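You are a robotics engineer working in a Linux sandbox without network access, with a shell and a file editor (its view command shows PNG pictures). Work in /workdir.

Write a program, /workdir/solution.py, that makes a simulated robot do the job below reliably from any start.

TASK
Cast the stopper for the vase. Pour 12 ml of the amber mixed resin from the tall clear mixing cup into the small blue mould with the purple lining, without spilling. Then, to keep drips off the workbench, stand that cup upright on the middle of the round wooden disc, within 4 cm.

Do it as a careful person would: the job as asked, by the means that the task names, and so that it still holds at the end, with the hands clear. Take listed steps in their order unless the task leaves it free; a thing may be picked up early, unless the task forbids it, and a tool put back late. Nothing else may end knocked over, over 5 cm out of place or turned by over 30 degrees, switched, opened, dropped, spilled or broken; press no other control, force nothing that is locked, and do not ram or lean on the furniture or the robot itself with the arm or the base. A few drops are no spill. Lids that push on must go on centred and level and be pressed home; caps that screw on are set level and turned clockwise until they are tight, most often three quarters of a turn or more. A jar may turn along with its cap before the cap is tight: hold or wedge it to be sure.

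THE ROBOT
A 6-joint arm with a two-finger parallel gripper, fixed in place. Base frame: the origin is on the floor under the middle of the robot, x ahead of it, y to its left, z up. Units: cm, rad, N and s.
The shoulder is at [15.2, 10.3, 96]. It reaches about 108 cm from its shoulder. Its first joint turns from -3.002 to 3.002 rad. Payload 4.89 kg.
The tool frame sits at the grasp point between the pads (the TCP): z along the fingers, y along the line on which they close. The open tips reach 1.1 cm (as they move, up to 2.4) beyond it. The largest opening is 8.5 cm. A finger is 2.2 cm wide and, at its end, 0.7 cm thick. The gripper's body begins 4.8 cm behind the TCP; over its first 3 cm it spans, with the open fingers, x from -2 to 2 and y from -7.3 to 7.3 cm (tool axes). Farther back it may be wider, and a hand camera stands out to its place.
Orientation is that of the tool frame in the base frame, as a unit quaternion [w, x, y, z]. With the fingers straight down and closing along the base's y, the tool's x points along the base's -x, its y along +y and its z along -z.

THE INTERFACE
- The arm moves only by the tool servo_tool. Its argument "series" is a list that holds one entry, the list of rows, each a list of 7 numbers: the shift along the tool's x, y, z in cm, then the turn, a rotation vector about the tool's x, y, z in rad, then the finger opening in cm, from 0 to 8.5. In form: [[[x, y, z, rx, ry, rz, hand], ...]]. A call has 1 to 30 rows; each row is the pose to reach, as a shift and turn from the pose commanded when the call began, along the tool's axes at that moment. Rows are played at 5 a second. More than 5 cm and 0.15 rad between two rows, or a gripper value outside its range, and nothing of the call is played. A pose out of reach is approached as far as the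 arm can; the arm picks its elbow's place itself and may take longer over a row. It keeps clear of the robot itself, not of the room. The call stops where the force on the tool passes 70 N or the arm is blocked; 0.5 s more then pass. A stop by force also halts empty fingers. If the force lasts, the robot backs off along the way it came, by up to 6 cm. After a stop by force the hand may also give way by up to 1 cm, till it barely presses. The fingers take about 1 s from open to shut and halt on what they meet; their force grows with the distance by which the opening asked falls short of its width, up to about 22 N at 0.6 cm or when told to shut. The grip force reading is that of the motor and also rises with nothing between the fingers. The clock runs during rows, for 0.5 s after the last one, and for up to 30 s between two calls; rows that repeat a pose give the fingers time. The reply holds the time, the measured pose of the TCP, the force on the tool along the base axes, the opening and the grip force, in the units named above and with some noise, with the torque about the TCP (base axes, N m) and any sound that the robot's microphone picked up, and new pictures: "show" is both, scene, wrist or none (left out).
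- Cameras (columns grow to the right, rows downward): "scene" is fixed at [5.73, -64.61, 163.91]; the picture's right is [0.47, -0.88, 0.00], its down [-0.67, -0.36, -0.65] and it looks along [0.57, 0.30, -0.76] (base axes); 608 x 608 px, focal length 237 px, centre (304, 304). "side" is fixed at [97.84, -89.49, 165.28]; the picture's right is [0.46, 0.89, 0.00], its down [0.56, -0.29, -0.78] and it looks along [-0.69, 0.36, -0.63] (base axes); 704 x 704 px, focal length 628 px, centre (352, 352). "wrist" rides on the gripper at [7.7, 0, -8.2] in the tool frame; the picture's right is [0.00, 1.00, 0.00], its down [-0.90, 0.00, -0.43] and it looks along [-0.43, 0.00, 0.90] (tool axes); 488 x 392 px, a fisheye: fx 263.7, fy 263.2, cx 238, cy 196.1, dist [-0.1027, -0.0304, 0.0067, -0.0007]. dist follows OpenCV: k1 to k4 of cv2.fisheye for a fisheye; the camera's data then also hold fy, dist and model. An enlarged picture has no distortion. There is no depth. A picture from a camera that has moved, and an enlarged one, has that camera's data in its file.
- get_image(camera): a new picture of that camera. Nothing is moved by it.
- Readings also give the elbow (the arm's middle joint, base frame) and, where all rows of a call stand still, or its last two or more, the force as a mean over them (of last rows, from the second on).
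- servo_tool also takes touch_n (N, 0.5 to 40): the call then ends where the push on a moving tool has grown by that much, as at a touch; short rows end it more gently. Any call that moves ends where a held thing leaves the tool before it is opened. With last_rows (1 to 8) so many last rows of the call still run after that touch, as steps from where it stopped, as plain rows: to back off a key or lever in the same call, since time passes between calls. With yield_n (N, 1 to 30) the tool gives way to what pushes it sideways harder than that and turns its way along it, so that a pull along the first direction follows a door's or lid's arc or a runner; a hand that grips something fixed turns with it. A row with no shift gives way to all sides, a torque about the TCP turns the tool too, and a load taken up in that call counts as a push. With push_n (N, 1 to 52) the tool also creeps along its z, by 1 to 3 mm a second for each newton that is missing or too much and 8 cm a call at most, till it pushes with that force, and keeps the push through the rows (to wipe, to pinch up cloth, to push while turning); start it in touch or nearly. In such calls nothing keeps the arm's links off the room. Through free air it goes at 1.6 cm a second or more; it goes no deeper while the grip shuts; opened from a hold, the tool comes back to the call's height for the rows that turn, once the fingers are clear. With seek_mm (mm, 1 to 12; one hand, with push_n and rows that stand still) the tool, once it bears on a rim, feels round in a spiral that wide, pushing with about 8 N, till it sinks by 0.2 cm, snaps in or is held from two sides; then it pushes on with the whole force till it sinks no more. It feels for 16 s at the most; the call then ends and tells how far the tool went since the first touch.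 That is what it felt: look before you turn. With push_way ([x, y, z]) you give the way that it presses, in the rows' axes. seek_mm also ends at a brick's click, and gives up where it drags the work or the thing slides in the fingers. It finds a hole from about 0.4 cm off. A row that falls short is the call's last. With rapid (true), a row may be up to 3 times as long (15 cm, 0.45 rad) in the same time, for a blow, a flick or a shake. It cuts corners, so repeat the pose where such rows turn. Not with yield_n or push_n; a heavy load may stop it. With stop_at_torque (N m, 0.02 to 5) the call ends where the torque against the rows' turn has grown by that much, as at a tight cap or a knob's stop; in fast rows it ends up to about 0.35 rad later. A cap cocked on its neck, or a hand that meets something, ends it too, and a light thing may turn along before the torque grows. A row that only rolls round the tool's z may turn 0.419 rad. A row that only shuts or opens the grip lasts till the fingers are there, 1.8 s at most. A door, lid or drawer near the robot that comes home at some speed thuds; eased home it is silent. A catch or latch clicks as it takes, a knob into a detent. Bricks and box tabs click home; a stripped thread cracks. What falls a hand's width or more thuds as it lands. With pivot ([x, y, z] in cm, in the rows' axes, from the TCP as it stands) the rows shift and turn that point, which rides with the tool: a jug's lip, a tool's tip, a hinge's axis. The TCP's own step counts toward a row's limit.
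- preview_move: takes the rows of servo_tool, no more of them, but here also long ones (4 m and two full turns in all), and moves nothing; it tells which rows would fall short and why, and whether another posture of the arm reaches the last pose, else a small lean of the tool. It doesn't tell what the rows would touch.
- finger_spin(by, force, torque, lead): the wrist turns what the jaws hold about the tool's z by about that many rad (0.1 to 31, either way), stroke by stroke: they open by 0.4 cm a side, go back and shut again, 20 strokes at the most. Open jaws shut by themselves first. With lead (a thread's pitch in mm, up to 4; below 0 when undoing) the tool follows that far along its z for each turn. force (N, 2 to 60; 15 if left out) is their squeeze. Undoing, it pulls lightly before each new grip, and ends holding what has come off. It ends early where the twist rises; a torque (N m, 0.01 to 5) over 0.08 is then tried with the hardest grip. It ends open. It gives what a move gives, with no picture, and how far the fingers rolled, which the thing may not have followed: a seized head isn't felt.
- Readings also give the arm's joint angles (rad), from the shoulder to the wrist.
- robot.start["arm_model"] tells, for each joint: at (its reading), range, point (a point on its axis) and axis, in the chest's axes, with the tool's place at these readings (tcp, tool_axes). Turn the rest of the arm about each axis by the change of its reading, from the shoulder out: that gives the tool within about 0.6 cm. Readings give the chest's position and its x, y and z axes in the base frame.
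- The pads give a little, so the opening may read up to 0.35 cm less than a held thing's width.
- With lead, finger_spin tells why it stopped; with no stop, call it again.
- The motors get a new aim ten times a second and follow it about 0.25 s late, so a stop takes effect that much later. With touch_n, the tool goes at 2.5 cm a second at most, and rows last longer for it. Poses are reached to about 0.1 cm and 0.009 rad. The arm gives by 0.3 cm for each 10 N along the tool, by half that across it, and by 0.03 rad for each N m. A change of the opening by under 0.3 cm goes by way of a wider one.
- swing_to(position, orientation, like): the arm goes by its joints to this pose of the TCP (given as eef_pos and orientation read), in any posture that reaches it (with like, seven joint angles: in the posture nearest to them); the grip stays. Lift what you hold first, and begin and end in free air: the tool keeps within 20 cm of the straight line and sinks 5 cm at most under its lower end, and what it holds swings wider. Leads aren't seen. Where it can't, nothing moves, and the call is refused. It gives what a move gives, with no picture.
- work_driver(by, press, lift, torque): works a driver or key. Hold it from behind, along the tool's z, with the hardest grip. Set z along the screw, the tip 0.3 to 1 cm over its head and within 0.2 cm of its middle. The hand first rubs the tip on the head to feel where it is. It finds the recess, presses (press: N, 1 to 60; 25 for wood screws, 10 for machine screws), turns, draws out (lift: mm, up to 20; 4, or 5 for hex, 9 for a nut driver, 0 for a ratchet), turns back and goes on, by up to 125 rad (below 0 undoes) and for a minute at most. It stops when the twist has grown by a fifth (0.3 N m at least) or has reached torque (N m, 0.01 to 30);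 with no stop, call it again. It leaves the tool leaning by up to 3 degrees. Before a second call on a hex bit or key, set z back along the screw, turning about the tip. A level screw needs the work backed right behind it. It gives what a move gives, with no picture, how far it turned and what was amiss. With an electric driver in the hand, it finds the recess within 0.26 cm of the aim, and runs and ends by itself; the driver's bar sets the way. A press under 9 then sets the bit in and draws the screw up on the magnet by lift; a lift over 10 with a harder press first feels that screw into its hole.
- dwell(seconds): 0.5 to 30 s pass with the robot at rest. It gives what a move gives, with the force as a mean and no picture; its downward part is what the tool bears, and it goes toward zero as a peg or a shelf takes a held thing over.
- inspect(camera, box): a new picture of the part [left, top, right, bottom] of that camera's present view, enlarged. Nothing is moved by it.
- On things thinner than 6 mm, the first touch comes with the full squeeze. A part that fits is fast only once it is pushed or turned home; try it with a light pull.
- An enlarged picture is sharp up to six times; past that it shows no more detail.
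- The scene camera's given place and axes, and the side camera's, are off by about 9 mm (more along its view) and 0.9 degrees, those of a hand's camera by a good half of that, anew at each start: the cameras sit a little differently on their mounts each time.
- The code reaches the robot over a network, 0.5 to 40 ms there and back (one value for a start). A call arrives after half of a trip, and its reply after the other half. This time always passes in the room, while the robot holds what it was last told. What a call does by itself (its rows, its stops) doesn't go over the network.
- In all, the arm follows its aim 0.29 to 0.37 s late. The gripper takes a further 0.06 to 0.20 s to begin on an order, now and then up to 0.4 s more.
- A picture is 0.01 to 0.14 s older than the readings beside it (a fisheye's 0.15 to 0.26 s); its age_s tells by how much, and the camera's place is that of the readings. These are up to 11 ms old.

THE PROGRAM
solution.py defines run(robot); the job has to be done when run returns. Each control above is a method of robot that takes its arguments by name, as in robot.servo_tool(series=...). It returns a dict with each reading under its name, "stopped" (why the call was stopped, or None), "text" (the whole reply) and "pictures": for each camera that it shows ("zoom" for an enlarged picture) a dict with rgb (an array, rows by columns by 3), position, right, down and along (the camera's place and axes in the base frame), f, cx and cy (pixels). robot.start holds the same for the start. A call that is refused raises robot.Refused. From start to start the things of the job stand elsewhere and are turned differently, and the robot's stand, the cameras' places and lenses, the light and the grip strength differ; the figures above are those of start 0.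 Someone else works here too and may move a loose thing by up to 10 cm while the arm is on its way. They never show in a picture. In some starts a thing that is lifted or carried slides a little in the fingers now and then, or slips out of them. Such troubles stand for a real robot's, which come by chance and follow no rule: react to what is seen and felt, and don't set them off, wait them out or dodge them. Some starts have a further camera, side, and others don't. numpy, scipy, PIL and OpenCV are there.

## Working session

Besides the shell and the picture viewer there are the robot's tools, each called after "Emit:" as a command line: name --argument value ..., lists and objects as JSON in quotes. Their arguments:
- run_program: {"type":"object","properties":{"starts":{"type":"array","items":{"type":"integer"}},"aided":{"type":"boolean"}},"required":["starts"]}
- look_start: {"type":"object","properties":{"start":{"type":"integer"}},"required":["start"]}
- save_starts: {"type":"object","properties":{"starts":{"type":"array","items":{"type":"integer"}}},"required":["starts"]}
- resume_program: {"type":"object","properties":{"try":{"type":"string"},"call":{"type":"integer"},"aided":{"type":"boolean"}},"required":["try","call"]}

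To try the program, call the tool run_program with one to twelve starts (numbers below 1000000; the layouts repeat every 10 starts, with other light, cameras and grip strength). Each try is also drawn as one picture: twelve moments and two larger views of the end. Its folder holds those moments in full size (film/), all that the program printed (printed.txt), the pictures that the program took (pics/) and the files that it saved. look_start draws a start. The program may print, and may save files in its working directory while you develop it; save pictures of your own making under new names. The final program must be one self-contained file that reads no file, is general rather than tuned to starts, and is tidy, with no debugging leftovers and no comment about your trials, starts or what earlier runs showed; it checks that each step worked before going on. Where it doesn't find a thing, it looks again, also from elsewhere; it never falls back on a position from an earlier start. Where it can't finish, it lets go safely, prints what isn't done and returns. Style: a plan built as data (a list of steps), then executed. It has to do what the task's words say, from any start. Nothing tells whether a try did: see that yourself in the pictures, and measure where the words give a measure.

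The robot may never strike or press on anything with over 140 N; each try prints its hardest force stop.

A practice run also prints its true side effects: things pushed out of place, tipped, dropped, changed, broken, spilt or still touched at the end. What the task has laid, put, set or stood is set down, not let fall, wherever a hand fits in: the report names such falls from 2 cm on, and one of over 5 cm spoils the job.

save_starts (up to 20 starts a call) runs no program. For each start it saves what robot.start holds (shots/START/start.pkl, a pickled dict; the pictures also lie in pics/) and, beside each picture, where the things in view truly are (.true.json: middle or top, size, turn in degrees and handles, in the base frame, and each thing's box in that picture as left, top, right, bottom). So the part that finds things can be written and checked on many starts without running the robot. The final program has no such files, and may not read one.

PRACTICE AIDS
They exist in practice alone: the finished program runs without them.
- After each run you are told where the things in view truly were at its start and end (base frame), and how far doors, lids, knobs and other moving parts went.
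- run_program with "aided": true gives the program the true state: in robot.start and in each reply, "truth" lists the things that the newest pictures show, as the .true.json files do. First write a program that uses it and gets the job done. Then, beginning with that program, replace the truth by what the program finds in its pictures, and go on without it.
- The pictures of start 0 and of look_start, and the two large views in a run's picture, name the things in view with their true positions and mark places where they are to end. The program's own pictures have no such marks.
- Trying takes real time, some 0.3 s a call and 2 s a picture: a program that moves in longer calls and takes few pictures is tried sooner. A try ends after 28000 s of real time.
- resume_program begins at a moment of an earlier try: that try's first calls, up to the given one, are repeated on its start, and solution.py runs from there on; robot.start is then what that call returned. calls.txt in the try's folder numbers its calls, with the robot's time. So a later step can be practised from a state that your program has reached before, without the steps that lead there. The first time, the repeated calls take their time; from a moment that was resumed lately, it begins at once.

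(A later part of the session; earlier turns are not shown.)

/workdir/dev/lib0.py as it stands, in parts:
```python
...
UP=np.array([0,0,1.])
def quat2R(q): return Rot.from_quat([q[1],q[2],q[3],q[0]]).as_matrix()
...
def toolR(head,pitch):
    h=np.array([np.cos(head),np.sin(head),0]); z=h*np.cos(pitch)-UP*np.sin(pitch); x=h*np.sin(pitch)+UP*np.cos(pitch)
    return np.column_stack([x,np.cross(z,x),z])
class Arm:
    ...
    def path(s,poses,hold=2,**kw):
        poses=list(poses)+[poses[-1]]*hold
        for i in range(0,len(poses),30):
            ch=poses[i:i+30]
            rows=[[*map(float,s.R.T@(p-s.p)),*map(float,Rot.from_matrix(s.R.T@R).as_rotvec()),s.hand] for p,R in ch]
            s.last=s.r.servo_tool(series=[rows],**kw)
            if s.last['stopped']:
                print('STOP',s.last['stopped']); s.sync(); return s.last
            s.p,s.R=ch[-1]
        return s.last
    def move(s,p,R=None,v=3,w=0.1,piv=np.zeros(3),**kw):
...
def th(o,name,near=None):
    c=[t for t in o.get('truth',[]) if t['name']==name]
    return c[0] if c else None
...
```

View /workdir/pics/a.png

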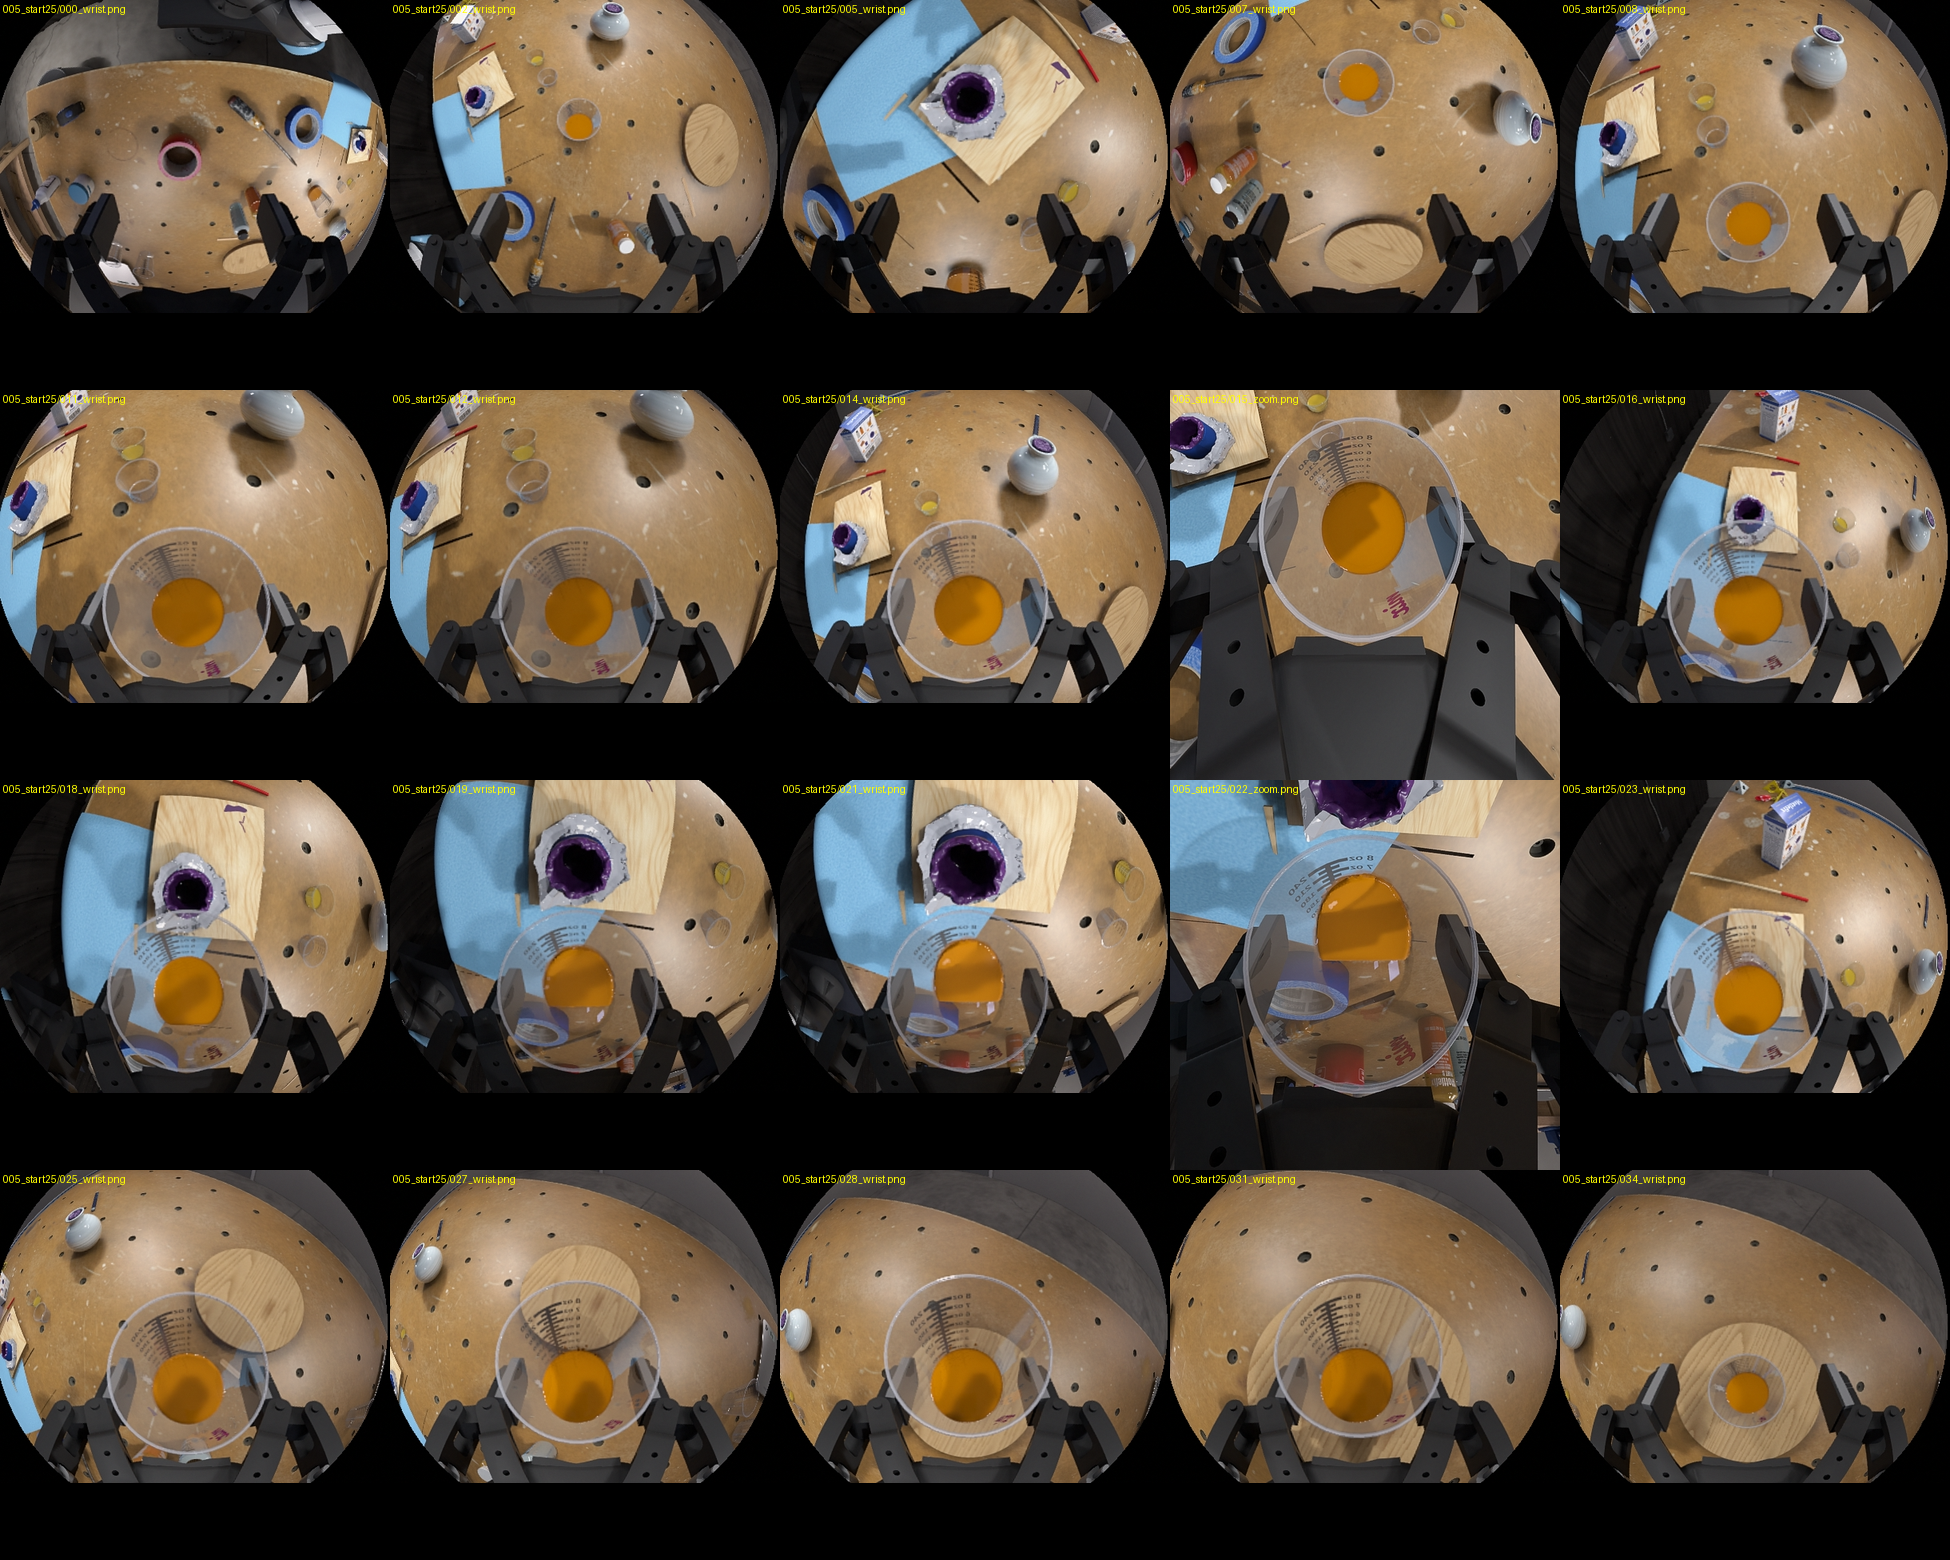

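```bash
cd /workdir; cat >> dev/lib0.py <<'EOF'
def polar_move(A,p,head,pitch,**kw):
    """cylindrical interpolation about the base axis"""
    B=np.array([6.,0,0])
    def par(p,head,pitch):
        b=np.arctan2(p[1],p[0]-6); return np.array([b,np.hypot(p[0]-6,p[1]),p[2],(head-b+0.2)%(2*np.pi)-0.2,pitch])
    y=A.R[:,1]; h0=np.arctan2(y[0],-y[1]); hv=np.array([np.cos(h0),np.sin(h0),0]); p0=np.arctan2(-A.R[2,2],A.R[:,2]@hv)
    a=par(A.p,h0,p0); b=par(p,head,pitch)
    n=int(1.5*max(np.linalg.norm([(a[0]-b[0])*max(a[1],b[1]),a[1]-b[1],a[2]-b[2]])/4,(abs(a[3]+a[0]-b[3]-b[0])+abs(a[4]-b[4]))/0.13))+2
    out=[]
    for k in range(1,n+1):
        t=k/n; t=t*t*(3-2*t); q=a+(b-a)*t
        out.append((np.array([6+q[1]*np.cos(q[0]),q[1]*np.sin(q[0]),q[2]]),toolR(q[3]+q[0],q[4])))
    return A.path(out,**kw)
EOF
cat > solution.py <<'EOF'
import sys; sys.path.insert(0,'/workdir/dev')
from lib0 import *
CAM=np.array([7.7,0,-8.2])
def run(robot):
    s=robot.start; A=Arm(robot); F=open('log.txt','w')
    def rec(tag,o):
        t=th(o,'mixing cup'); rel=None
        if t and 'eef_pos' in o: rel=np.round(quat2R(o['orientation']).T@(np.array(t['centre'])-o['eef_pos']),1).tolist()
        print(tag,o.get('clock'),o.get('width'),o.get('finger_force'),t and t['tilt'],rel,o.get('sound',''),file=F,flush=True)
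        return o
    def cen(o,n): return np.array(th(o,n)['centre'])
    def hd(X,psi): return np.arctan2(X[1],X[0]-6)+np.radians(psi)
    o=s
    for al,d,w in ((45,2.3,6.9),(35,2.8,6.7),(45,2.8,6.6),(30,3.2,6.3)):
        print('##',al,d,w,cen(o,'mixing cup'),cen(o,'silicone mould'),cen(o,'round table top'),file=F)
        al=np.radians(al)
        for k in range(2):
            cup=cen(o,'mixing cup'); a0=hd(cup,50); R=toolR(a0,al); g=np.array([cup[0],cup[1],99.5-d])
            o=polar_move(A,g+UP*12,a0,al,show='wrist')
        o=rec('low',A.move(g,v=2))
        A.hand=w
        o=rec('shut',A.path([(A.p,A.R)],hold=1,show='wrist'))
        o=rec('lift',A.move(g+UP*15,v=2))
        h=np.array([np.cos(a0),np.sin(a0),0]); lip=R.T@(h*3.7+UP*d)
        mould=cen(o,'silicone mould')
        a=hd(mould,50); h=np.array([np.cos(a),np.sin(a),0]); M=np.array([mould[0],mould[1],95.])
        o=rec('near',A.move(M+UP*19.5-h*6,toolR(a,al),v=2,piv=lip))
        o=rec('tilt50',A.move(M+UP*9-h*0.6,toolR(a,al+np.radians(50)),v=2,w=0.08,piv=lip,hold=5,show='wrist'))
        o=rec('back',A.move(M+UP*19.5,toolR(a,al),v=2,w=0.08,piv=lip))
        o=rec('home',A.move(g+UP*15,R,v=2,show='wrist'))
        A.move(g+UP*2,v=2)
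        o=rec('down',A.move(g-UP*2,v=0.3,touch_n=2))
        A.hand=8.5; A.path([(A.p,A.R)],hold=1)
        o=rec('clear',A.move(A.p+UP*12,v=2,show='wrist'))
EOF
sed -i "s/print('STOP',s.last\['stopped'\]); /print('STOP',s.last['stopped'][:60]); /" dev/lib0.py
```

```text
(no output)
```

Emit:
run_program --starts '[0,22,25,27]' --aided true

```text
start 0: the program ran to its end; ended at 175 s after 53 calls; force stops 0; side effects: none; picture: runs/006_start0/film.png
truly, at the start (base frame, cm): mixing cup middle [24.9, -56.7, 94.7], turned 121.0 degrees; silicone mould middle [50.3, -39.8, 93.1], turned 0.0 degrees; round table top middle [31.2, -82.6, 90.9], turned 44.0 degrees; paper towel middle [44.6, -30.6, 89.6], its own corners [[28.3, -38.5, 90.0], [53.6, -46.2, 90.0], [60.9, -22.3, 89.9], [35.8, -19.3, 82.8]], 95% lying open; wood splint middle [43.4, -34.3, 90.2], turned 4.0 degrees; crumpled cling film middle [49.8, -39.8, 91.8]; plywood offcut middle [54.1, -41.5, 90.6], turned 4.0 degrees; resin box lid middle [77.9, -42.4, 104.2], turned to 36.5 degrees (shut 0.0, open 170.0); taped dowel middle [68.2, -36.2, 90.3], turned -97.0 degrees; masking tape middle [21.7, -37.0, 91.7], turned 10.0 degrees
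truly, at the end (base frame, cm): mixing cup middle [25.7, -56.9, 94.7], turned 131.0 degrees; silicone mould middle [50.3, -39.8, 93.1], turned 0.0 degrees; round table top middle [31.2, -82.6, 90.9], turned 44.0 degrees; bottle cap middle [9.5, -57.4, 101.5], turned 40.0 degrees; hardener bottle middle [9.5, -57.4, 96.0], turned 40.0 degrees; bottle cap middle [5.6, -62.8, 101.5], turned 40.0 degrees; putty scrap middle [15.0, -62.9, 90.1], turned 0.0 degrees; resin bottle middle [5.6, -62.8, 96.0], turned 40.0 degrees; masking tape middle [21.7, -37.0, 91.7], turned 10.0 degrees; measuring cup middle [46.4, -57.5, 91.6], turned 20.0 degrees; measuring cup middle [53.2, -56.9, 91.6], turned 150.0 degrees; stirring stick middle [7.0, -77.0, 90.1], turned 0.0 degrees; screwdriver middle [11.4, -39.9, 91.5], turned -40.0 degrees; crumpled cling film middle [49.8, -39.8, 91.8]; wood splint middle [43.4, -34.3, 90.2], turned 4.0 degrees; putty plug middle [54.4, -77.1, 100.7], turned 0.0 degrees
truly, parts that move: resin box lid turns from 0 (shut) to 170 (open) degrees: 36.5 at the start, 36.5 to 36.5 on the way, 36.5 at the end
STOP stopped in row 12: the force on the tool changed by as much 
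STOP stopped in row 12: the force on the tool changed by as much 
STOP stopped in row 12: the force on the tool changed by as much 
STOP stopped in row 13: the force on the tool changed by as much

start 22: the program ran to its end; ended at 176 s after 53 calls; force stops 0; side effects: none; picture: runs/006_start22/film.png
truly, at the start (base frame, cm): mixing cup middle [73.1, 29.3, 94.7], turned -40.0 degrees; silicone mould middle [44.7, 45.4, 93.1], turned 90.0 degrees; round table top middle [98.7, 12.0, 90.9], turned 144.0 degrees; bottle cap middle [62.4, 4.6, 101.5], turned 130.0 degrees; bottle cap middle [67.8, 0.7, 101.5], turned 130.0 degrees; screwdriver middle [44.9, 6.4, 91.5], turned 50.0 degrees; sheathing tape middle [49.8, -14.9, 93.0], turned 148.0 degrees; hardener bottle middle [62.4, 4.6, 96.0], turned 130.0 degrees; resin bottle middle [67.8, 0.7, 96.0], turned 130.0 degrees; masking tape middle [42.0, 16.8, 91.7], turned 100.0 degrees; stirring stick middle [82.0, 2.0, 90.1], turned 90.0 degrees
truly, at the end (base frame, cm): mixing cup middle [73.2, 29.8, 94.7], turned -30.0 degrees; silicone mould middle [44.7, 45.4, 93.1], turned 90.0 degrees; round table top middle [98.7, 12.0, 90.9], turned 144.0 degrees; putty plug middle [82.0, 49.5, 100.7], turned 90.0 degrees; measuring cup middle [62.4, 41.4, 91.6], turned 110.0 degrees; vase middle [82.0, 49.5, 96.0], turned 90.0 degrees; measuring cup middle [61.8, 48.2, 91.6], turned -120.0 degrees; bottle cap middle [62.4, 4.6, 101.5], turned 130.0 degrees; hardener bottle middle [62.4, 4.6, 96.0], turned 130.0 degrees; bottle cap middle [67.8, 0.7, 101.5], turned 130.0 degrees; resin bottle middle [67.8, 0.7, 96.0], turned 130.0 degrees; stirring stick middle [82.0, 2.0, 90.1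], turned 90.0 degrees; crumpled cling film middle [44.7, 44.9, 91.8]; plywood offcut middle [46.4, 49.1, 90.6], turned 94.0 degrees; masking tape middle [42.0, 16.8, 91.7], turned 100.0 degrees; wood splint middle [39.3, 38.4, 90.2], turned 94.0 degrees
truly, parts that move: resin box lid turns from 0 (shut) to 170 (open) degrees: 36.5 at the start, 36.5 to 36.5 on the way, 36.5 at the end
STOP stopped in row 12: the force on the tool changed by as much 
STOP stopped in row 12: the force on the tool changed by as much 
STOP stopped in row 14: the force on the tool changed by as much 
STOP stopped in row 14: the force on the tool changed by as much

start 25: the program ran to its end; ended at 171 s after 53 calls; force stops 0; side effects: none; picture: runs/006_start25/film.png
truly, at the start (base frame, cm): mixing cup middle [64.1, 28.1, 94.7], turned -116.0 degrees; silicone mould middle [44.7, 45.4, 93.1], turned 90.0 degrees; round table top middle [95.2, 10.7, 90.9], turned -172.0 degrees; sheathing tape middle [49.8, -14.9, 93.0], turned 148.0 degrees; screwdriver middle [44.9, 6.4, 91.5], turned 50.0 degrees; bottle cap middle [62.4, 4.6, 101.5], turned 130.0 degrees; bottle cap middle [67.8, 0.7, 101.5], turned 130.0 degrees
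truly, at the end (base frame, cm): mixing cup middle [64.3, 29.8, 94.7], turned -105.0 degrees; silicone mould middle [44.7, 45.4, 93.1], turned 90.0 degrees; round table top middle [95.2, 10.7, 90.9], turned -172.0 degrees; measuring cup middle [62.4, 41.4, 91.6], turned 110.0 degrees; measuring cup middle [61.8, 48.2, 91.6], turned -120.0 degrees; bottle cap middle [62.4, 4.6, 101.5], turned 130.0 degrees; putty plug middle [82.0, 49.5, 100.7], turned 90.0 degrees; hardener bottle middle [62.4, 4.6, 96.0], turned 130.0 degrees; bottle cap middle [67.8, 0.7, 101.5], turned 130.0 degrees; crumpled cling film middle [44.7, 44.9, 91.8]; vase middle [82.0, 49.5, 96.0], turned 90.0 degrees; masking tape middle [42.0, 16.8, 91.7], turned 100.0 degrees; resin bottle middle [67.8, 0.7, 96.0], turned 130.0 degrees; plywood offcut middle [46.4, 49.1, 90.6], turned 94.0 degrees; wood splint middle [39.3, 38.4, 90.2], turned 94.0 degrees; paper towel middle [35.6, 39.6, 89.6], its own corners [[43.5, 23.3, 90.0], [51.2, 48.6, 90.0], [27.3, 55.9, 89.9], [24.3, 30.8, 82.8]], 95% lying open
truly, parts that move: resin box lid turns from 0 (shut) to 170 (open) degrees: 36.5 at the start, 36.5 to 36.5 on the way, 36.5 at the end
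STOP stopped in row 12: the force on the tool changed by as much 
STOP stopped in row 12: the force on the tool changed by as much 
STOP stopped in row 12: the force on the tool changed by as much 
STOP stopped in row 14: the force on the tool changed by as much

start 27: the program ran to its end; ended at 166 s after 53 calls; force stops 0; side effects: none; picture: runs/006_start27/film.png
truly, at the start (base frame, cm): mixing cup middle [29.9, -53.4, 94.7], turned 103.0 degrees; silicone mould middle [45.3, -39.8, 93.1], turned 0.0 degrees; round table top middle [26.8, -83.1, 90.9], turned 144.0 degrees; crumpled cling film middle [44.8, -39.8, 91.8]; wood splint middle [38.4, -34.3, 90.2], turned 4.0 degrees; paper towel middle [39.6, -30.6, 89.6], its own corners [[23.3, -38.5, 90.0], [48.6, -46.2, 90.0], [55.9, -22.3, 89.9], [30.8, -19.3, 82.8]], 95% lying open; plywood offcut middle [49.1, -41.5, 90.6], turned 4.0 degrees; resin box lid middle [72.9, -42.4, 104.2], turned to 36.5 degrees (shut 0.0, open 170.0); taped dowel middle [63.2, -36.2, 90.3], turned -97.0 degrees; measuring cup middle [41.4, -57.5, 91.6], turned 20.0 degrees; measuring cup middle [48.2, -56.9, 91.6], turned 150.0 degrees; masking tape middle [16.7, -37.0, 91.7], turned 10.0 degrees; resin box middle [72.9, -42.3, 96.3], turned -30.0 degrees
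truly, at the end (base frame, cm): mixing cup middle [30.2, -53.4, 94.7], turned 104.0 degrees; silicone mould middle [45.3, -39.8, 93.1], turned 0.0 degrees; round table top middle [26.8, -83.1, 90.9], turned 144.0 degrees; measuring cup middle [41.4, -57.5, 91.6], turned 20.0 degrees; measuring cup middle [48.2, -56.9, 91.6], turned 150.0 degrees; crumpled cling film middle [44.8, -39.8, 91.8]; bottle cap middle [4.5, -57.4, 101.5], turned 40.0 degrees; masking tape middle [16.7, -37.0, 91.7], turned 10.0 degrees; wood splint middle [38.4, -34.3, 90.2], turned 4.0 degrees; plywood offcut middle [49.1, -41.5, 90.6], turned 4.0 degrees; putty scrap middle [10.0, -62.9, 90.1], turned 0.0 degrees; hardener bottle middle [4.5, -57.4, 96.0], turned 40.0 degrees; paper towel middle [39.6, -30.6, 89.6], its own corners [[23.3, -38.5, 90.0], [48.6, -46.2, 90.0], [55.9, -22.3, 89.9], [30.8, -19.3, 82.8]], 95% lying open; putty plug middle [49.5, -77.1, 100.7], turned 0.0 degrees; bottle cap middle [0.6, -62.8, 101.5], turned 40.0 degrees; vase middle [49.5, -77.1, 96.0], turned 0.0 degrees
truly, parts that move: resin box lid turns from 0 (shut) to 170 (open) degrees: 36.5 at the start, 36.5 to 36.5 on the way, 36.5 at the end
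STOP stopped in row 12: the force on the tool changed by as much 
STOP stopped in row 12: the force on the tool changed by as much 
STOP stopped in row 12: the force on the tool changed by as much 
STOP stopped in row 12: the force on the tool changed by as much
```

```bash
cd /workdir; paste <(cut -c1-55 runs/006_start0/log.txt) <(cut -c1-55 runs/006_start22/log.txt) | column -t -s$'\t'; paste <(cut -c1-55 runs/006_start25/log.txt) <(cut -c1-55 runs/006_start27/log.txt) | column -t -s$'\t'
```

```text
bash: column: command not found
bash: column: command not found
```

```bash
cd /workdir; pr -m -t -w 200 <(cut -c1-48 runs/006_start0/log.txt) <(cut -c1-48 runs/006_start22/log.txt) <(cut -c1-48 runs/006_start25/log.txt) <(cut -c1-48 runs/006_start27/log.txt) | expand | sed 's/  */ /g; s/, /,/g'
```

```text
## 45 2.3 6.9 [ 24.9 -56.7 94.7] [ 50.3 -39.8 ## 45 2.3 6.9 [73.1 29.3 94.7] [44.7 45.4 93.1] ## 45 2.3 6.9 [64.1 28.1 94.7] [44.7 45.4 93.1] ## 45 2.3 6.9 [ 29.9 -53.4 94.7] [ 45.3 -39.8
low 16.2 8.52 0.2 0 [-1.8,-0.1,1.8] low 12.5 8.5 0.0 0 [-1.8,-0.0,1.8] low 12.8 8.49 0.1 0 [-1.8,-0.1,1.9] low 16.2 8.52 0.0 0 [-1.7,0.2,1.9]
shut 18.2 7.13 4.5 0 [-1.9,-0.1,1.8] shut 13.9 7.1 5.2 0 [-1.8,0.1,1.8] shut 14.3 7.09 5.2 0 [-1.7,0.1,1.9] shut 17.7 7.09 4.2 0 [-1.7,0.0,2.0]
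lift 21.7 7.13 5.0 0 [-1.8,-0.0,1.8] lift 17.4 7.1 5.0 0 [-1.8,-0.0,1.7] lift 17.8 7.15 4.0 0 [-1.7,-0.0,1.9] lift 21.2 7.09 4.5 0 [-1.7,-0.0,1.9]
near 26.3 7.13 4.3 0 [-1.8,-0.0,1.7] near 22.8 7.1 5.4 0 [-1.8,-0.0,1.8] near 22.1 7.15 3.3 0 [-1.7,-0.0,1.9] near 24.7 7.09 4.2 0 [-1.7,0.0,1.9]
tilt50 31.4 7.13 4.4 49 [-1.8,0.1,1.8] tilt50 27.9 7.1 4.7 49 [-1.6,-0.1,1.8] tilt50 28.0 7.07 5.0 44 [-1.4,0.0,2.2] tilt50 29.8 7.09 3.9 50 [-1.6,-0.0,1.9]
back 35.8 7.13 4.7 1 [-1.8,0.0,1.8] back 32.3 7.1 4.5 1 [-1.7,-0.0,1.8] back 32.5 7.07 5.4 6 [-1.3,-0.0,2.3] back 34.3 7.09 4.2 0 [-1.6,-0.0,1.9]
home 41.0 7.06 4.1 1 [-1.8,0.0,1.9] home 38.0 7.1 5.4 2 [-1.7,0.0,1.9] home 37.2 7.07 4.8 6 [-1.3,-0.0,2.2] home 38.1 7.09 4.2 0 [-1.6,0.0,1.9]
down 47.0 7.05 3.7 1 [-1.7,0.0,1.9] down 44.0 7.04 3.5 1 [-1.5,-0.0,1.9] down 43.3 7.44 0.6 0 [-1.1,-0.1,2.7] down 44.2 7.04 3.3 0 [-1.4,0.1,1.8]
clear 51.2 8.52 0.0 0 [-10.3,-0.1,10.4] clear 48.2 8.51 0.0 0 [-10.2,-0.0,10.5] clear 47.5 8.52 0.1 0 [-9.6,-0.1,11.2] clear 48.6 8.54 0.1 0 [-10.0,-0.0,10.5]
## 35 2.8 6.7 [ 25.1 -56.7 94.7] [ 50.3 -39.8 ## 35 2.8 6.7 [73.1 29.6 94.7] [44.7 45.4 93.1] ## 35 2.8 6.7 [64.3 29.2 94.7] [44.7 45.4 93.1] ## 35 2.8 6.7 [ 30.1 -53.4 94.7] [ 45.3 -39.8
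low 57.4 8.52 0.1 0 [-1.7,0.0,1.1] low 54.4 8.51 0.2 0 [-1.7,-0.1,1.3] low 53.9 8.52 0.0 0 [-1.6,-0.0,1.2] low 54.9 8.54 0.1 0 [-1.6,0.0,1.1]
shut 59.4 6.91 4.9 0 [-1.7,0.0,1.1] shut 55.9 6.99 6.2 0 [-1.7,-0.0,1.3] shut 55.7 6.92 6.0 0 [-1.6,-0.0,1.2] shut 56.4 6.89 6.7 0 [-1.6,0.0,1.1]
lift 62.9 6.91 5.3 0 [-1.7,0.0,1.2] lift 59.3 6.9 5.1 1 [-1.6,0.1,1.4] lift 59.2 6.92 6.2 0 [-1.6,-0.1,1.2] lift 59.9 6.89 6.8 0 [-1.6,-0.0,1.1]
near 67.5 6.91 4.8 0 [-1.6,-0.0,1.1] near 64.8 6.85 3.9 4 [-1.5,0.1,1.5] near 63.5 6.92 6.4 0 [-1.6,-0.0,1.1] near 63.4 6.89 5.0 0 [-1.6,-0.0,1.1]
tilt50 72.5 6.91 4.6 50 [-1.7,-0.0,1.2] tilt50 69.8 6.85 3.4 54 [-1.4,0.1,1.5] tilt50 68.7 6.92 6.0 50 [-1.6,0.0,1.2] tilt50 68.5 6.89 6.9 50 [-1.6,-0.0,1.1]
back 77.0 6.91 5.5 0 [-1.6,-0.0,1.1] back 74.3 6.85 3.6 4 [-1.4,0.0,1.5] back 73.2 6.92 6.4 1 [-1.6,-0.0,1.2] back 73.0 6.89 6.0 0 [-1.6,0.0,1.2]
home 82.2 6.91 5.0 0 [-1.7,-0.0,1.1] home 79.9 6.85 3.7 4 [-1.4,0.1,1.5] home 77.9 6.92 6.3 1 [-1.5,-0.0,1.2] home 76.8 6.89 6.2 0 [-1.7,0.0,1.1]
down 88.2 6.91 4.9 0 [-1.6,0.0,1.1] down 85.8 6.85 3.4 3 [-1.3,0.1,1.3] down 84.0 6.92 6.2 0 [-1.6,-0.0,1.1] down 82.9 6.89 6.4 0 [-1.5,0.0,1.1]
clear 92.5 8.51 0.1 0 [-11.5,-0.1,8.1] clear 90.5 8.46 0.0 0 [-11.6,0.1,8.3] clear 88.5 8.52 0.1 0 [-11.4,-0.0,8.2] clear 87.3 8.52 0.0 0 [-11.4,0.1,8.1]
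## 45 2.8 6.6 [ 25. -56.6 94.7] [ 50.3 -39.8 ## 45 2.8 6.6 [73.3 29.6 94.7] [44.7 45.4 93.1] ## 45 2.8 6.6 [64.3 29.2 94.7] [44.7 45.4 93.1] ## 45 2.8 6.6 [ 30.1 -53.4 94.7] [ 45.3 -39.8
low 98.6 8.51 0.0 0 [-1.5,0.1,1.5] low 96.7 8.46 0.0 0 [-1.4,0.0,1.4] low 94.8 8.52 0.0 0 [-1.4,0.0,1.4] low 93.6 8.52 0.2 0 [-1.5,-0.1,1.4]
shut 100.0 6.93 8.7 0 [-1.5,-0.0,1.6] shut 98.1 6.88 8.0 0 [-1.5,0.0,1.5] shut 97.3 6.88 9.0 0 [-1.4,0.0,1.5] shut 95.7 6.87 10.7 0 [-1.5,0.0,1.5]
lift 103.5 6.87 9.2 0 [-1.5,-0.0,1.6] lift 101.6 6.88 8.5 0 [-1.4,0.1,1.5] lift 100.8 6.82 7.7 1 [-1.2,-0.0,1.6] lift 99.2 6.87 10.6 0 [-1.5,-0.0,1.5]
near 108.1 6.87 8.8 0 [-1.5,-0.0,1.6] near 107.0 6.8 6.3 1 [-1.1,-0.0,1.2] near 105.1 6.82 7.2 1 [-1.3,0.0,1.5] near 102.7 6.87 10.6 0 [-1.5,-0.0,1.4]
tilt50 113.1 6.87 9.3 50 [-1.4,-0.0,1.6] tilt50 112.1 6.8 6.3 51 [-1.1,-0.0,1.3] tilt50 110.3 6.82 7.9 51 [-1.3,-0.1,1.5] tilt50 107.8 6.87 10.5 50 [-1.5,-0.0,1.4]
back 117.6 6.87 8.8 0 [-1.5,0.0,1.6] back 116.5 6.8 6.2 1 [-1.1,-0.0,1.2] back 114.8 6.82 7.5 1 [-1.3,0.0,1.6] back 112.3 6.87 9.5 0 [-1.5,-0.0,1.5]
home 122.8 6.87 6.8 1 [-1.4,-0.0,1.7] home 122.2 6.73 4.7 3 [-0.9,-0.0,1.2] home 119.5 6.82 7.4 1 [-1.4,0.0,1.6] home 116.2 6.87 10.1 0 [-1.5,-0.1,1.5]
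down 128.7 6.87 6.6 1 [-1.3,-0.1,1.6] down 128.5 6.73 5.1 2 [-0.8,-0.0,1.3] down 125.7 6.82 7.8 1 [-1.2,0.0,1.6] down 122.2 6.87 10.0 0 [-1.4,-0.0,1.4]
clear 133.0 8.53 0.0 0 [-10.0,-0.0,10.2] clear 132.8 8.52 0.0 0 [-9.6,-0.0,9.8] clear 130.2 8.53 0.1 0 [-9.9,-0.0,10.1] clear 126.6 8.49 0.0 0 [-9.9,-0.0,10.1]
## 30 3.2 6.3 [ 25.2 -56.7 94.7] [ 50.3 -39.8 ## 30 3.2 6.3 [73.2 29.8 94.7] [44.7 45.4 93.1] ## 30 3.2 6.3 [64.2 29.3 94.7] [44.7 45.4 93.1] ## 30 3.2 6.3 [ 30.1 -53.4 94.7] [ 45.3 -39.8
low 139.3 8.53 0.1 0 [-1.5,0.0,0.9] low 139.2 8.52 0.0 0 [-1.4,0.0,0.8] low 136.8 8.53 0.0 0 [-1.3,-0.0,0.8] low 133.1 8.49 0.0 0 [-1.4,-0.1,0.7]
shut 141.7 6.74 11.3 0 [-1.5,0.0,0.9] shut 141.4 6.7 14.1 0 [-1.4,0.0,0.9] shut 138.3 6.66 12.4 0 [-1.2,0.0,0.9] shut 134.8 6.72 13.3 0 [-1.4,0.1,0.8]
lift 145.1 6.74 11.4 0 [-1.5,-0.0,0.9] lift 144.9 6.62 14.1 0 [-1.4,0.1,0.8] lift 141.8 6.66 12.1 0 [-1.2,0.0,0.9] lift 138.3 6.72 13.2 0 [-1.4,-0.0,0.8]
near 149.7 6.74 11.0 0 [-1.5,0.1,0.9] near 150.3 6.57 10.8 3 [-1.0,-0.0,0.8] near 146.1 6.66 11.7 0 [-1.2,0.0,0.9] near 141.8 6.72 13.3 0 [-1.4,0.0,0.8]
tilt50 154.8 6.74 10.9 50 [-1.5,0.0,0.9] tilt50 155.4 6.57 10.4 53 [-1.0,0.0,0.7] tilt50 151.3 6.55 7.7 49 [-0.8,0.0,1.0] tilt50 146.9 6.72 13.5 50 [-1.4,-0.0,0.8]
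back 159.2 6.6 8.4 4 [-0.8,0.1,1.1] back 159.8 6.57 10.1 3 [-1.0,-0.0,0.8] back 155.8 6.55 7.4 1 [-0.8,-0.0,1.0] back 151.4 6.72 12.7 0 [-1.4,0.0,0.8]
home 164.4 6.6 8.5 4 [-0.8,-0.0,1.1] home 165.5 6.57 10.8 3 [-0.9,0.0,0.7] home 160.3 6.55 7.8 1 [-0.8,0.0,1.1] home 155.3 6.72 13.4 0 [-1.4,-0.0,0.9]
down 170.5 6.56 8.4 3 [-0.7,-0.0,1.0] down 171.8 6.52 8.9 3 [-0.7,0.0,0.8] down 166.7 6.55 7.7 1 [-0.7,0.0,1.0] down 161.3 6.72 13.4 0 [-1.4,-0.0,0.9]
clear 174.8 8.55 0.0 0 [-11.3,-0.1,7.3] clear 176.1 8.52 0.1 0 [-11.5,0.1,6.6] clear 171.2 8.49 0.0 0 [-11.2,0.0,7.1] clear 165.5 8.52 0.1 0 [-11.9,-0.1,6.9]
```

```bash
cd /workdir; cat > dev/p1_camera.py <<'EOF'
# ---------------------------------------------------------------- pictures

def unit(v):
    return v / np.linalg.norm(v, axis=-1, keepdims=True)


def level(angle):
    """Level unit vector(s) at this angle from the base's x."""
    return np.stack([np.cos(angle), np.sin(angle), np.zeros_like(angle, dtype=float)], -1)


def turn(rotvec):
    return Rotation.from_rotvec(rotvec).as_matrix()


def around(count):
    return np.arange(count) * 2 * np.pi / count


def sample(image, uv):
    uv = np.asarray(uv, np.float32)
    return cv2.remap(image, uv[..., 0], uv[..., 1], cv2.INTER_LINEAR, borderMode=cv2.BORDER_REPLICATE)


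def vertex(left, middle, right):
    """Where a parabola through three equally spaced values peaks, from the middle one."""
    return np.clip(0.5 * (left - right) / np.minimum(left - 2 * middle + right, -1e-9), -0.5, 0.5)


def row_peaks(scores, offsets):
    """The offset and the height of each row's best score."""
    rows = np.arange(len(scores))
    best = np.clip(scores.argmax(1), 1, len(offsets) - 2)
    shift = vertex(scores[rows, best - 1], scores[rows, best], scores[rows, best + 1])
    return offsets[best] + shift * (offsets[1] - offsets[0]), scores[rows, best]


class View:
    """A picture and its camera. `mount` corrects the camera's seat: a turn and a shift in its own axes."""

    def __init__(self, picture, mount=np.zeros(6)):
        self.picture = picture
        self.rgb = np.asarray(picture["rgb"], np.float32)
        axes = np.column_stack([picture["right"], picture["down"], picture["along"]])
        axes = Rotation.from_matrix(axes).as_matrix()
        self.axes = axes @ turn(mount[:3])
        self.eye = np.asarray(picture["position"], float) + axes @ mount[3:]
        self.focal = np.array([picture["f"], picture.get("fy", picture["f"])])
        self.centre = np.array([picture["cx"], picture["cy"]])
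        self.fisheye = picture.get("model") == "fisheye"
        self.dist = np.append(picture.get("dist", []), np.zeros(5))

    def bend(self, angle):
        """Distance from the picture's centre, in focal lengths, of a ray at this angle to the axis."""
        k = self.dist
        if self.fisheye:
            s = angle * angle
            return angle * (1 + s * (k[0] + s * (k[1] + s * (k[2] + s * k[3]))))
        slope = np.tan(np.minimum(angle, 1.5))
        s = np.minimum(slope * slope, 4.0)
        return slope * (1 + s * (k[0] + s * (k[1] + s * k[4])))

    def project(self, points):
        local = (points - self.eye) @ self.axes
        off_axis = np.hypot(local[..., 0], local[..., 1]) + 1e-9
        angle = np.arctan2(off_axis, local[..., 2])
        radius = np.where(angle < WIDEST_RAY, self.bend(angle), 20.0)
        return self.centre + self.focal * local[..., :2] * (radius / off_axis)[..., None]

    def rays(self, uv):
        flat = (np.asarray(uv, float) - self.centre) / self.focal
        radius = np.linalg.norm(flat, axis=-1, keepdims=True) + 1e-9
        angles = np.linspace(0, WIDEST_RAY, 600)
        angle = np.interp(radius, self.bend(angles), angles)
        return np.concatenate([flat / radius * np.sin(angle), np.cos(angle)], -1) @ self.axes.T

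    def on_level(self, uv, z):
        ray = self.rays(uv)
        return self.eye + ray * ((z - self.eye[2]) / np.minimum(ray[..., 2:], -1e-3))

    def shows(self, uv):
        """Whether these pixels show the room: inside the picture and not on the gripper."""
        u, v = uv[..., 0], uv[..., 1]
        inside = (u > 1) & (v > 1) & (u < self.rgb.shape[1] - 2) & (v < self.rgb.shape[0] - 2)
        if not self.fisheye:
            return inside
        x, y = np.abs(u - self.centre[0]) / self.focal[0], (v - self.centre[1]) / self.focal[1]
        gripper = (y > 0.58) | ((y > 0.14) & (x > 0.24) & (x < 0.52)) | ((y > 0.32) & (x > 0.24))
        return inside & (np.hypot(x, y) < 0.88) & ~gripper

    def from_above(self, grid, image=None):
        """The picture as it falls on a level grid of points, and where it covers that grid."""
        uv = self.project(grid)
        return sample(self.rgb if image is None else image, uv), self.shows(uv)


def level_grid(middle, half, step, z):
    ticks = np.arange(-half, half + step / 2, step)
    x, y = np.meshgrid(middle[0] + ticks, middle[1] + ticks)
    return np.stack([x, y, np.full_like(x, z)], -1)


def bench_matches(first, second, bench_z, search):
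    """Pixels of two views that show the same specks on the bench."""
    step, patch = 0.12, 11
    reach = patch + int(search / step)
    grid = level_grid((first.eye + second.eye) / 2, 36, step, bench_z)
    tops, shared = [], True
    for view in (first, second):
        top, seen = view.from_above(grid, np.log(view.rgb.mean(2) + 20))
        tops.append(cv2.GaussianBlur(top, (0, 0), 1.0) - cv2.GaussianBlur(top, (0, 0), 6.0))
        shared = shared & seen & (unit(grid - view.eye)[..., 2] < -0.55)
    shared = cv2.erode(shared.astype(np.uint8), np.ones((2 * patch + 1,) * 2, np.uint8))
    shared[:reach] = shared[-reach:] = shared[:, :reach] = shared[:, -reach:] = 0
    specks = cv2.goodFeaturesToTrack(np.clip(tops[0], -0.12, 0.12), 350, 0.01, 12, mask=shared, blockSize=7)
    here, there = [], []
    for u, v in [] if specks is None else specks[:, 0].astype(int):
        fit = cv2.matchTemplate(tops[1][v - reach:v + reach + 1, u - reach:u + reach + 1],
                                tops[0][v - patch:v + patch + 1, u - patch:u + patch + 1], cv2.TM_CCOEFF_NORMED)
        row, col = np.unravel_index(fit.argmax(), fit.shape)
        if fit[row, col] > 0.75 and 0 < row < len(fit) - 1 and 0 < col < len(fit) - 1:
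            shift = np.array([col + vertex(*fit[row, col - 1:col + 2]), row + vertex(*fit[row - 1:row + 2, col])])
            here.append(grid[v, u])
            there.append(grid[v, u] + np.append((shift - reach + patch) * step, 0))
    return first.project(np.reshape(here, (-1, 3))), second.project(np.reshape(there, (-1, 3)))


def calibrate(pictures):
    """The hand camera's seat and the bench's height that make its pictures agree, and how many specks agree."""
    state = np.zeros(7)
    spread = np.array([0.01, 0.01, 0.01, 0.5, 0.5, 0.5, 0.3])
    for search, scales in ((3.0, (8.0, 2.0, 0.7)), (0.6, (0.7, 0.35))):
        views = [View(picture, state[:6]) for picture in pictures]
        pairs = [(i, j, *bench_matches(views[i], views[j], BENCH_HEIGHT + state[6], search))
                 for i, j in itertools.combinations(range(len(views)), 2)]

        def misses(guess):
            seated = [View(picture, guess[:6]) for picture in pictures]
            return np.concatenate([seated[i].project(seated[j].on_level(b, BENCH_HEIGHT + guess[6])) - a
                                   for i, j, a, b in pairs])

        for scale in scales:
            state = least_squares(lambda guess: np.append(misses(guess) / scale, guess / spread / 2), state,
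                                  loss="cauchy", x_scale=spread, max_nfev=15).x
    return state[:6], BENCH_HEIGHT + state[6], int((np.linalg.norm(misses(state), axis=1) < 0.7).sum())


EOF
cat > dev/p0_head.py <<'EOF'
import itertools

import cv2
import numpy as np
from scipy import ndimage
from scipy.optimize import brentq, least_squares
from scipy.spatial.transform import Rotation

UP = np.array([0.0, 0.0, 1.0])
BENCH_HEIGHT = 90.0
WIDEST_RAY = 1.3


EOF
cat > dev/t_cal.py <<'EOF'
import pickle,time,sys
exec(open('/workdir/dev/p0_head.py').read()+open('/workdir/dev/p1_camera.py').read())
np.set_printoptions(precision=3,suppress=True,linewidth=150)
out={}
for s in (20,21,22,23,25):
    L=dict(pickle.load(open(f'/workdir/runs/005_start{s}/log.pkl','rb')))
    for tags in (('survey','mould','cupview','hover'),('survey','mould','cupview'),('start','survey','cupview','clear')):
        t=time.time(); r=calibrate([L[k]['pictures']['wrist'] for k in tags]); print(s,np.degrees(r[0][:3]),r[0][3:],round(r[1],3),r[2],round(time.time()-t,1))
        out.setdefault(s,r)
pickle.dump(out,open('/workdir/dev/cal5.pkl','wb'))
EOF
python3 dev/t_cal.py
```

```text
20 [-0.255  0.241 -0.318] [ 0.16   0.093 -0.459] 89.901 347 2.6
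20 [-0.279  0.181 -0.377] [ 0.312  0.006 -0.089] 89.447 184 1.4
20 [-0.249  0.109 -0.252] [ 0.219  0.09  -0.614] 90.0 314 2.3
21 [-0.035 -0.429  0.189] [-0.266 -0.296 -0.374] 89.812 412 2.3
21 [-0.045 -0.442  0.218] [-0.219 -0.327 -0.211] 89.594 216 1.2
21 [-0.23  -0.427  0.174] [-0.366 -0.387 -0.622] 89.982 370 2.3
22 [-0.133  0.385  0.765] [ 0.346  0.268 -0.12 ] 89.931 549 2.4
22 [-0.176  0.285  0.769] [0.549 0.139 0.401] 89.302 309 1.2
22 [-0.13   0.336  0.78 ] [ 0.384  0.257 -0.128] 89.881 559 2.3
23 [0.095 0.024 0.051] [ 0.214 -0.202  0.18 ] 89.835 487 2.3
23 [0.103 0.005 0.049] [ 0.358 -0.273  0.682] 89.245 269 1.1
23 [ 0.037 -0.037  0.055] [ 0.227 -0.228  0.07 ] 89.873 304 2.5
25 [-0.019  0.052  0.069] [0.286 0.114 0.26 ] 89.762 547 3.1
25 [-0.018  0.072  0.073] [0.364 0.065 0.632] 89.329 286 1.6
25 [-0.106  0.014  0.131] [0.297 0.051 0.261] 89.672 438 2.9
```

```bash
cd /workdir; cat > dev/t_cal2.py <<'EOF'
import pickle,time,sys
exec(open('/workdir/dev/p0_head.py').read()+open('/workdir/dev/p1_camera.py').read())
np.set_printoptions(precision=3,suppress=True,linewidth=170)
cal=pickle.load(open('/workdir/dev/cal5.pkl','rb'))
for s in (20,21,22,23,25):
    L=dict(pickle.load(open(f'/workdir/runs/005_start{s}/log.pkl','rb')))
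    tags=('start','survey','mould','cupview','hover','low','clear')
    P=[L[k]['pictures']['wrist'] for k in tags]
    m,z,_=cal[s]
    V=[View(p,m) for p in P]
    pairs=[(i,j,*bench_matches(V[i],V[j],z,0.6)) for i,j in itertools.combinations(range(len(V)),2)]
    for free in ([],[0],[0,1,2],[0,1,2,3],[0,1,2,3,4]):
        def mis(g):
            e=np.zeros(5); e[free]=g[7:]
            W=[View(dict(p,f=p['f']*(1+e[0]/100),fy=p['fy']*(1+e[0]/100+e[4]/100),cx=p['cx']+e[1],cy=p['cy']+e[2],dist=p['dist']+np.array([e[3]/100,0,0,0])),g[:6]) for p in P]
            return np.concatenate([W[i].project(W[j].on_level(b,90+g[6]))-a for i,j,a,b in pairs])
        r=least_squares(lambda g:mis(g).ravel()/0.35,np.r_[m,z-90,np.zeros(len(free))],loss='cauchy',x_scale='jac')
        e=np.linalg.norm(mis(r.x),axis=1)
        print(s,np.degrees(r.x[:3]),r.x[3:7],r.x[7:],round(r.cost),len(e),(e<0.7).sum(),np.median(e).round(3))
EOF
python3 dev/t_cal2.py
```

```text
20 [-0.338  0.189 -0.268] [ 0.153  0.019 -0.558 -0.026] [] 997 1171 779 0.427
20 [-0.337  0.188 -0.268] [ 0.154  0.021 -0.566 -0.025] [0.017] 997 1171 776 0.428
20 [-0.379  0.364 -0.264] [ 0.134  0.031 -0.599 -0.008] [0.078 0.635 0.21 ] 984 1171 789 0.419
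20 [-0.36   0.345 -0.27 ] [ 0.126  0.04  -0.648 -0.001] [ 0.27   0.529  0.185 -0.179] 974 1171 794 0.404
20 [-0.382  0.348 -0.271] [ 0.126  0.04  -0.644 -0.003] [ 0.239  0.535  0.284 -0.151  0.03 ] 974 1171 794 0.404
21 [-0.237 -0.434  0.214] [-0.362 -0.406 -0.587 -0.042] [] 1339 1369 840 0.505
21 [-0.246 -0.425  0.208] [-0.367 -0.413 -0.529 -0.041] [-0.12] 1331 1369 842 0.498
21 [-0.346 -0.309  0.209] [-0.375 -0.395 -0.557 -0.041] [-0.057  0.441  0.493] 1315 1369 849 0.486
21 [-0.329 -0.298  0.209] [-0.379 -0.393 -0.581 -0.037] [ 0.02   0.468  0.436 -0.058] 1314 1369 855 0.485
21 [-0.322 -0.299  0.21 ] [-0.379 -0.394 -0.584 -0.036] [ 0.031  0.47   0.396 -0.064 -0.015] 1313 1369 855 0.486
22 [-0.193  0.391  0.781] [ 0.337  0.228 -0.098 -0.121] [] 1131 1742 1326 0.33
22 [-0.193  0.391  0.781] [ 0.337  0.228 -0.091 -0.122] [-0.013] 1131 1742 1330 0.33
22 [-0.261  0.668  0.779] [ 0.287  0.243 -0.133 -0.106] [0.059 0.897 0.297] 1074 1742 1382 0.318
22 [-0.272  0.681  0.779] [ 0.287  0.241 -0.111 -0.112] [-0.004  0.94   0.324  0.054] 1072 1742 1379 0.319
22 [-0.272  0.681  0.779] [ 0.287  0.241 -0.111 -0.112] [-0.005  0.941  0.33   0.055  0.003] 1072 1742 1379 0.319
23 [-0.013  0.018  0.082] [ 0.158 -0.264  0.044 -0.048] [] 910 1247 893 0.293
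23 [-0.021  0.02   0.076] [ 0.164 -0.27   0.115 -0.068] [-0.117] 899 1247 894 0.275
23 [-0.134  0.181  0.079] [ 0.15  -0.255  0.105 -0.074] [-0.067  0.576  0.528] 879 1247 900 0.271
23 [-0.128  0.182  0.08 ] [ 0.149 -0.253  0.086 -0.067] [-0.012  0.585  0.514 -0.041] 879 1247 899 0.269
23 [-0.135  0.185  0.08 ] [ 0.149 -0.252  0.09  -0.07 ] [-0.022  0.593  0.556 -0.034  0.014] 879 1247 898 0.269
25 [-0.139 -0.006  0.136] [ 0.279  0.042  0.131 -0.172] [] 1083 1637 1238 0.284
25 [-0.146 -0.01   0.131] [ 0.283  0.036  0.187 -0.17 ] [-0.114] 1068 1637 1243 0.279
25 [-0.188  0.105  0.128] [ 0.264  0.044  0.161 -0.167] [-0.066  0.377  0.198] 1057 1637 1243 0.269
25 [-0.206  0.092  0.126] [ 0.268  0.04   0.182 -0.168] [-0.146  0.349  0.243  0.067] 1054 1637 1248 0.263
25 [-0.212  0.095  0.125] [ 0.269  0.042  0.187 -0.173] [-0.162  0.359  0.296  0.083  0.03 ] 1052 1637 1248 0.264
```

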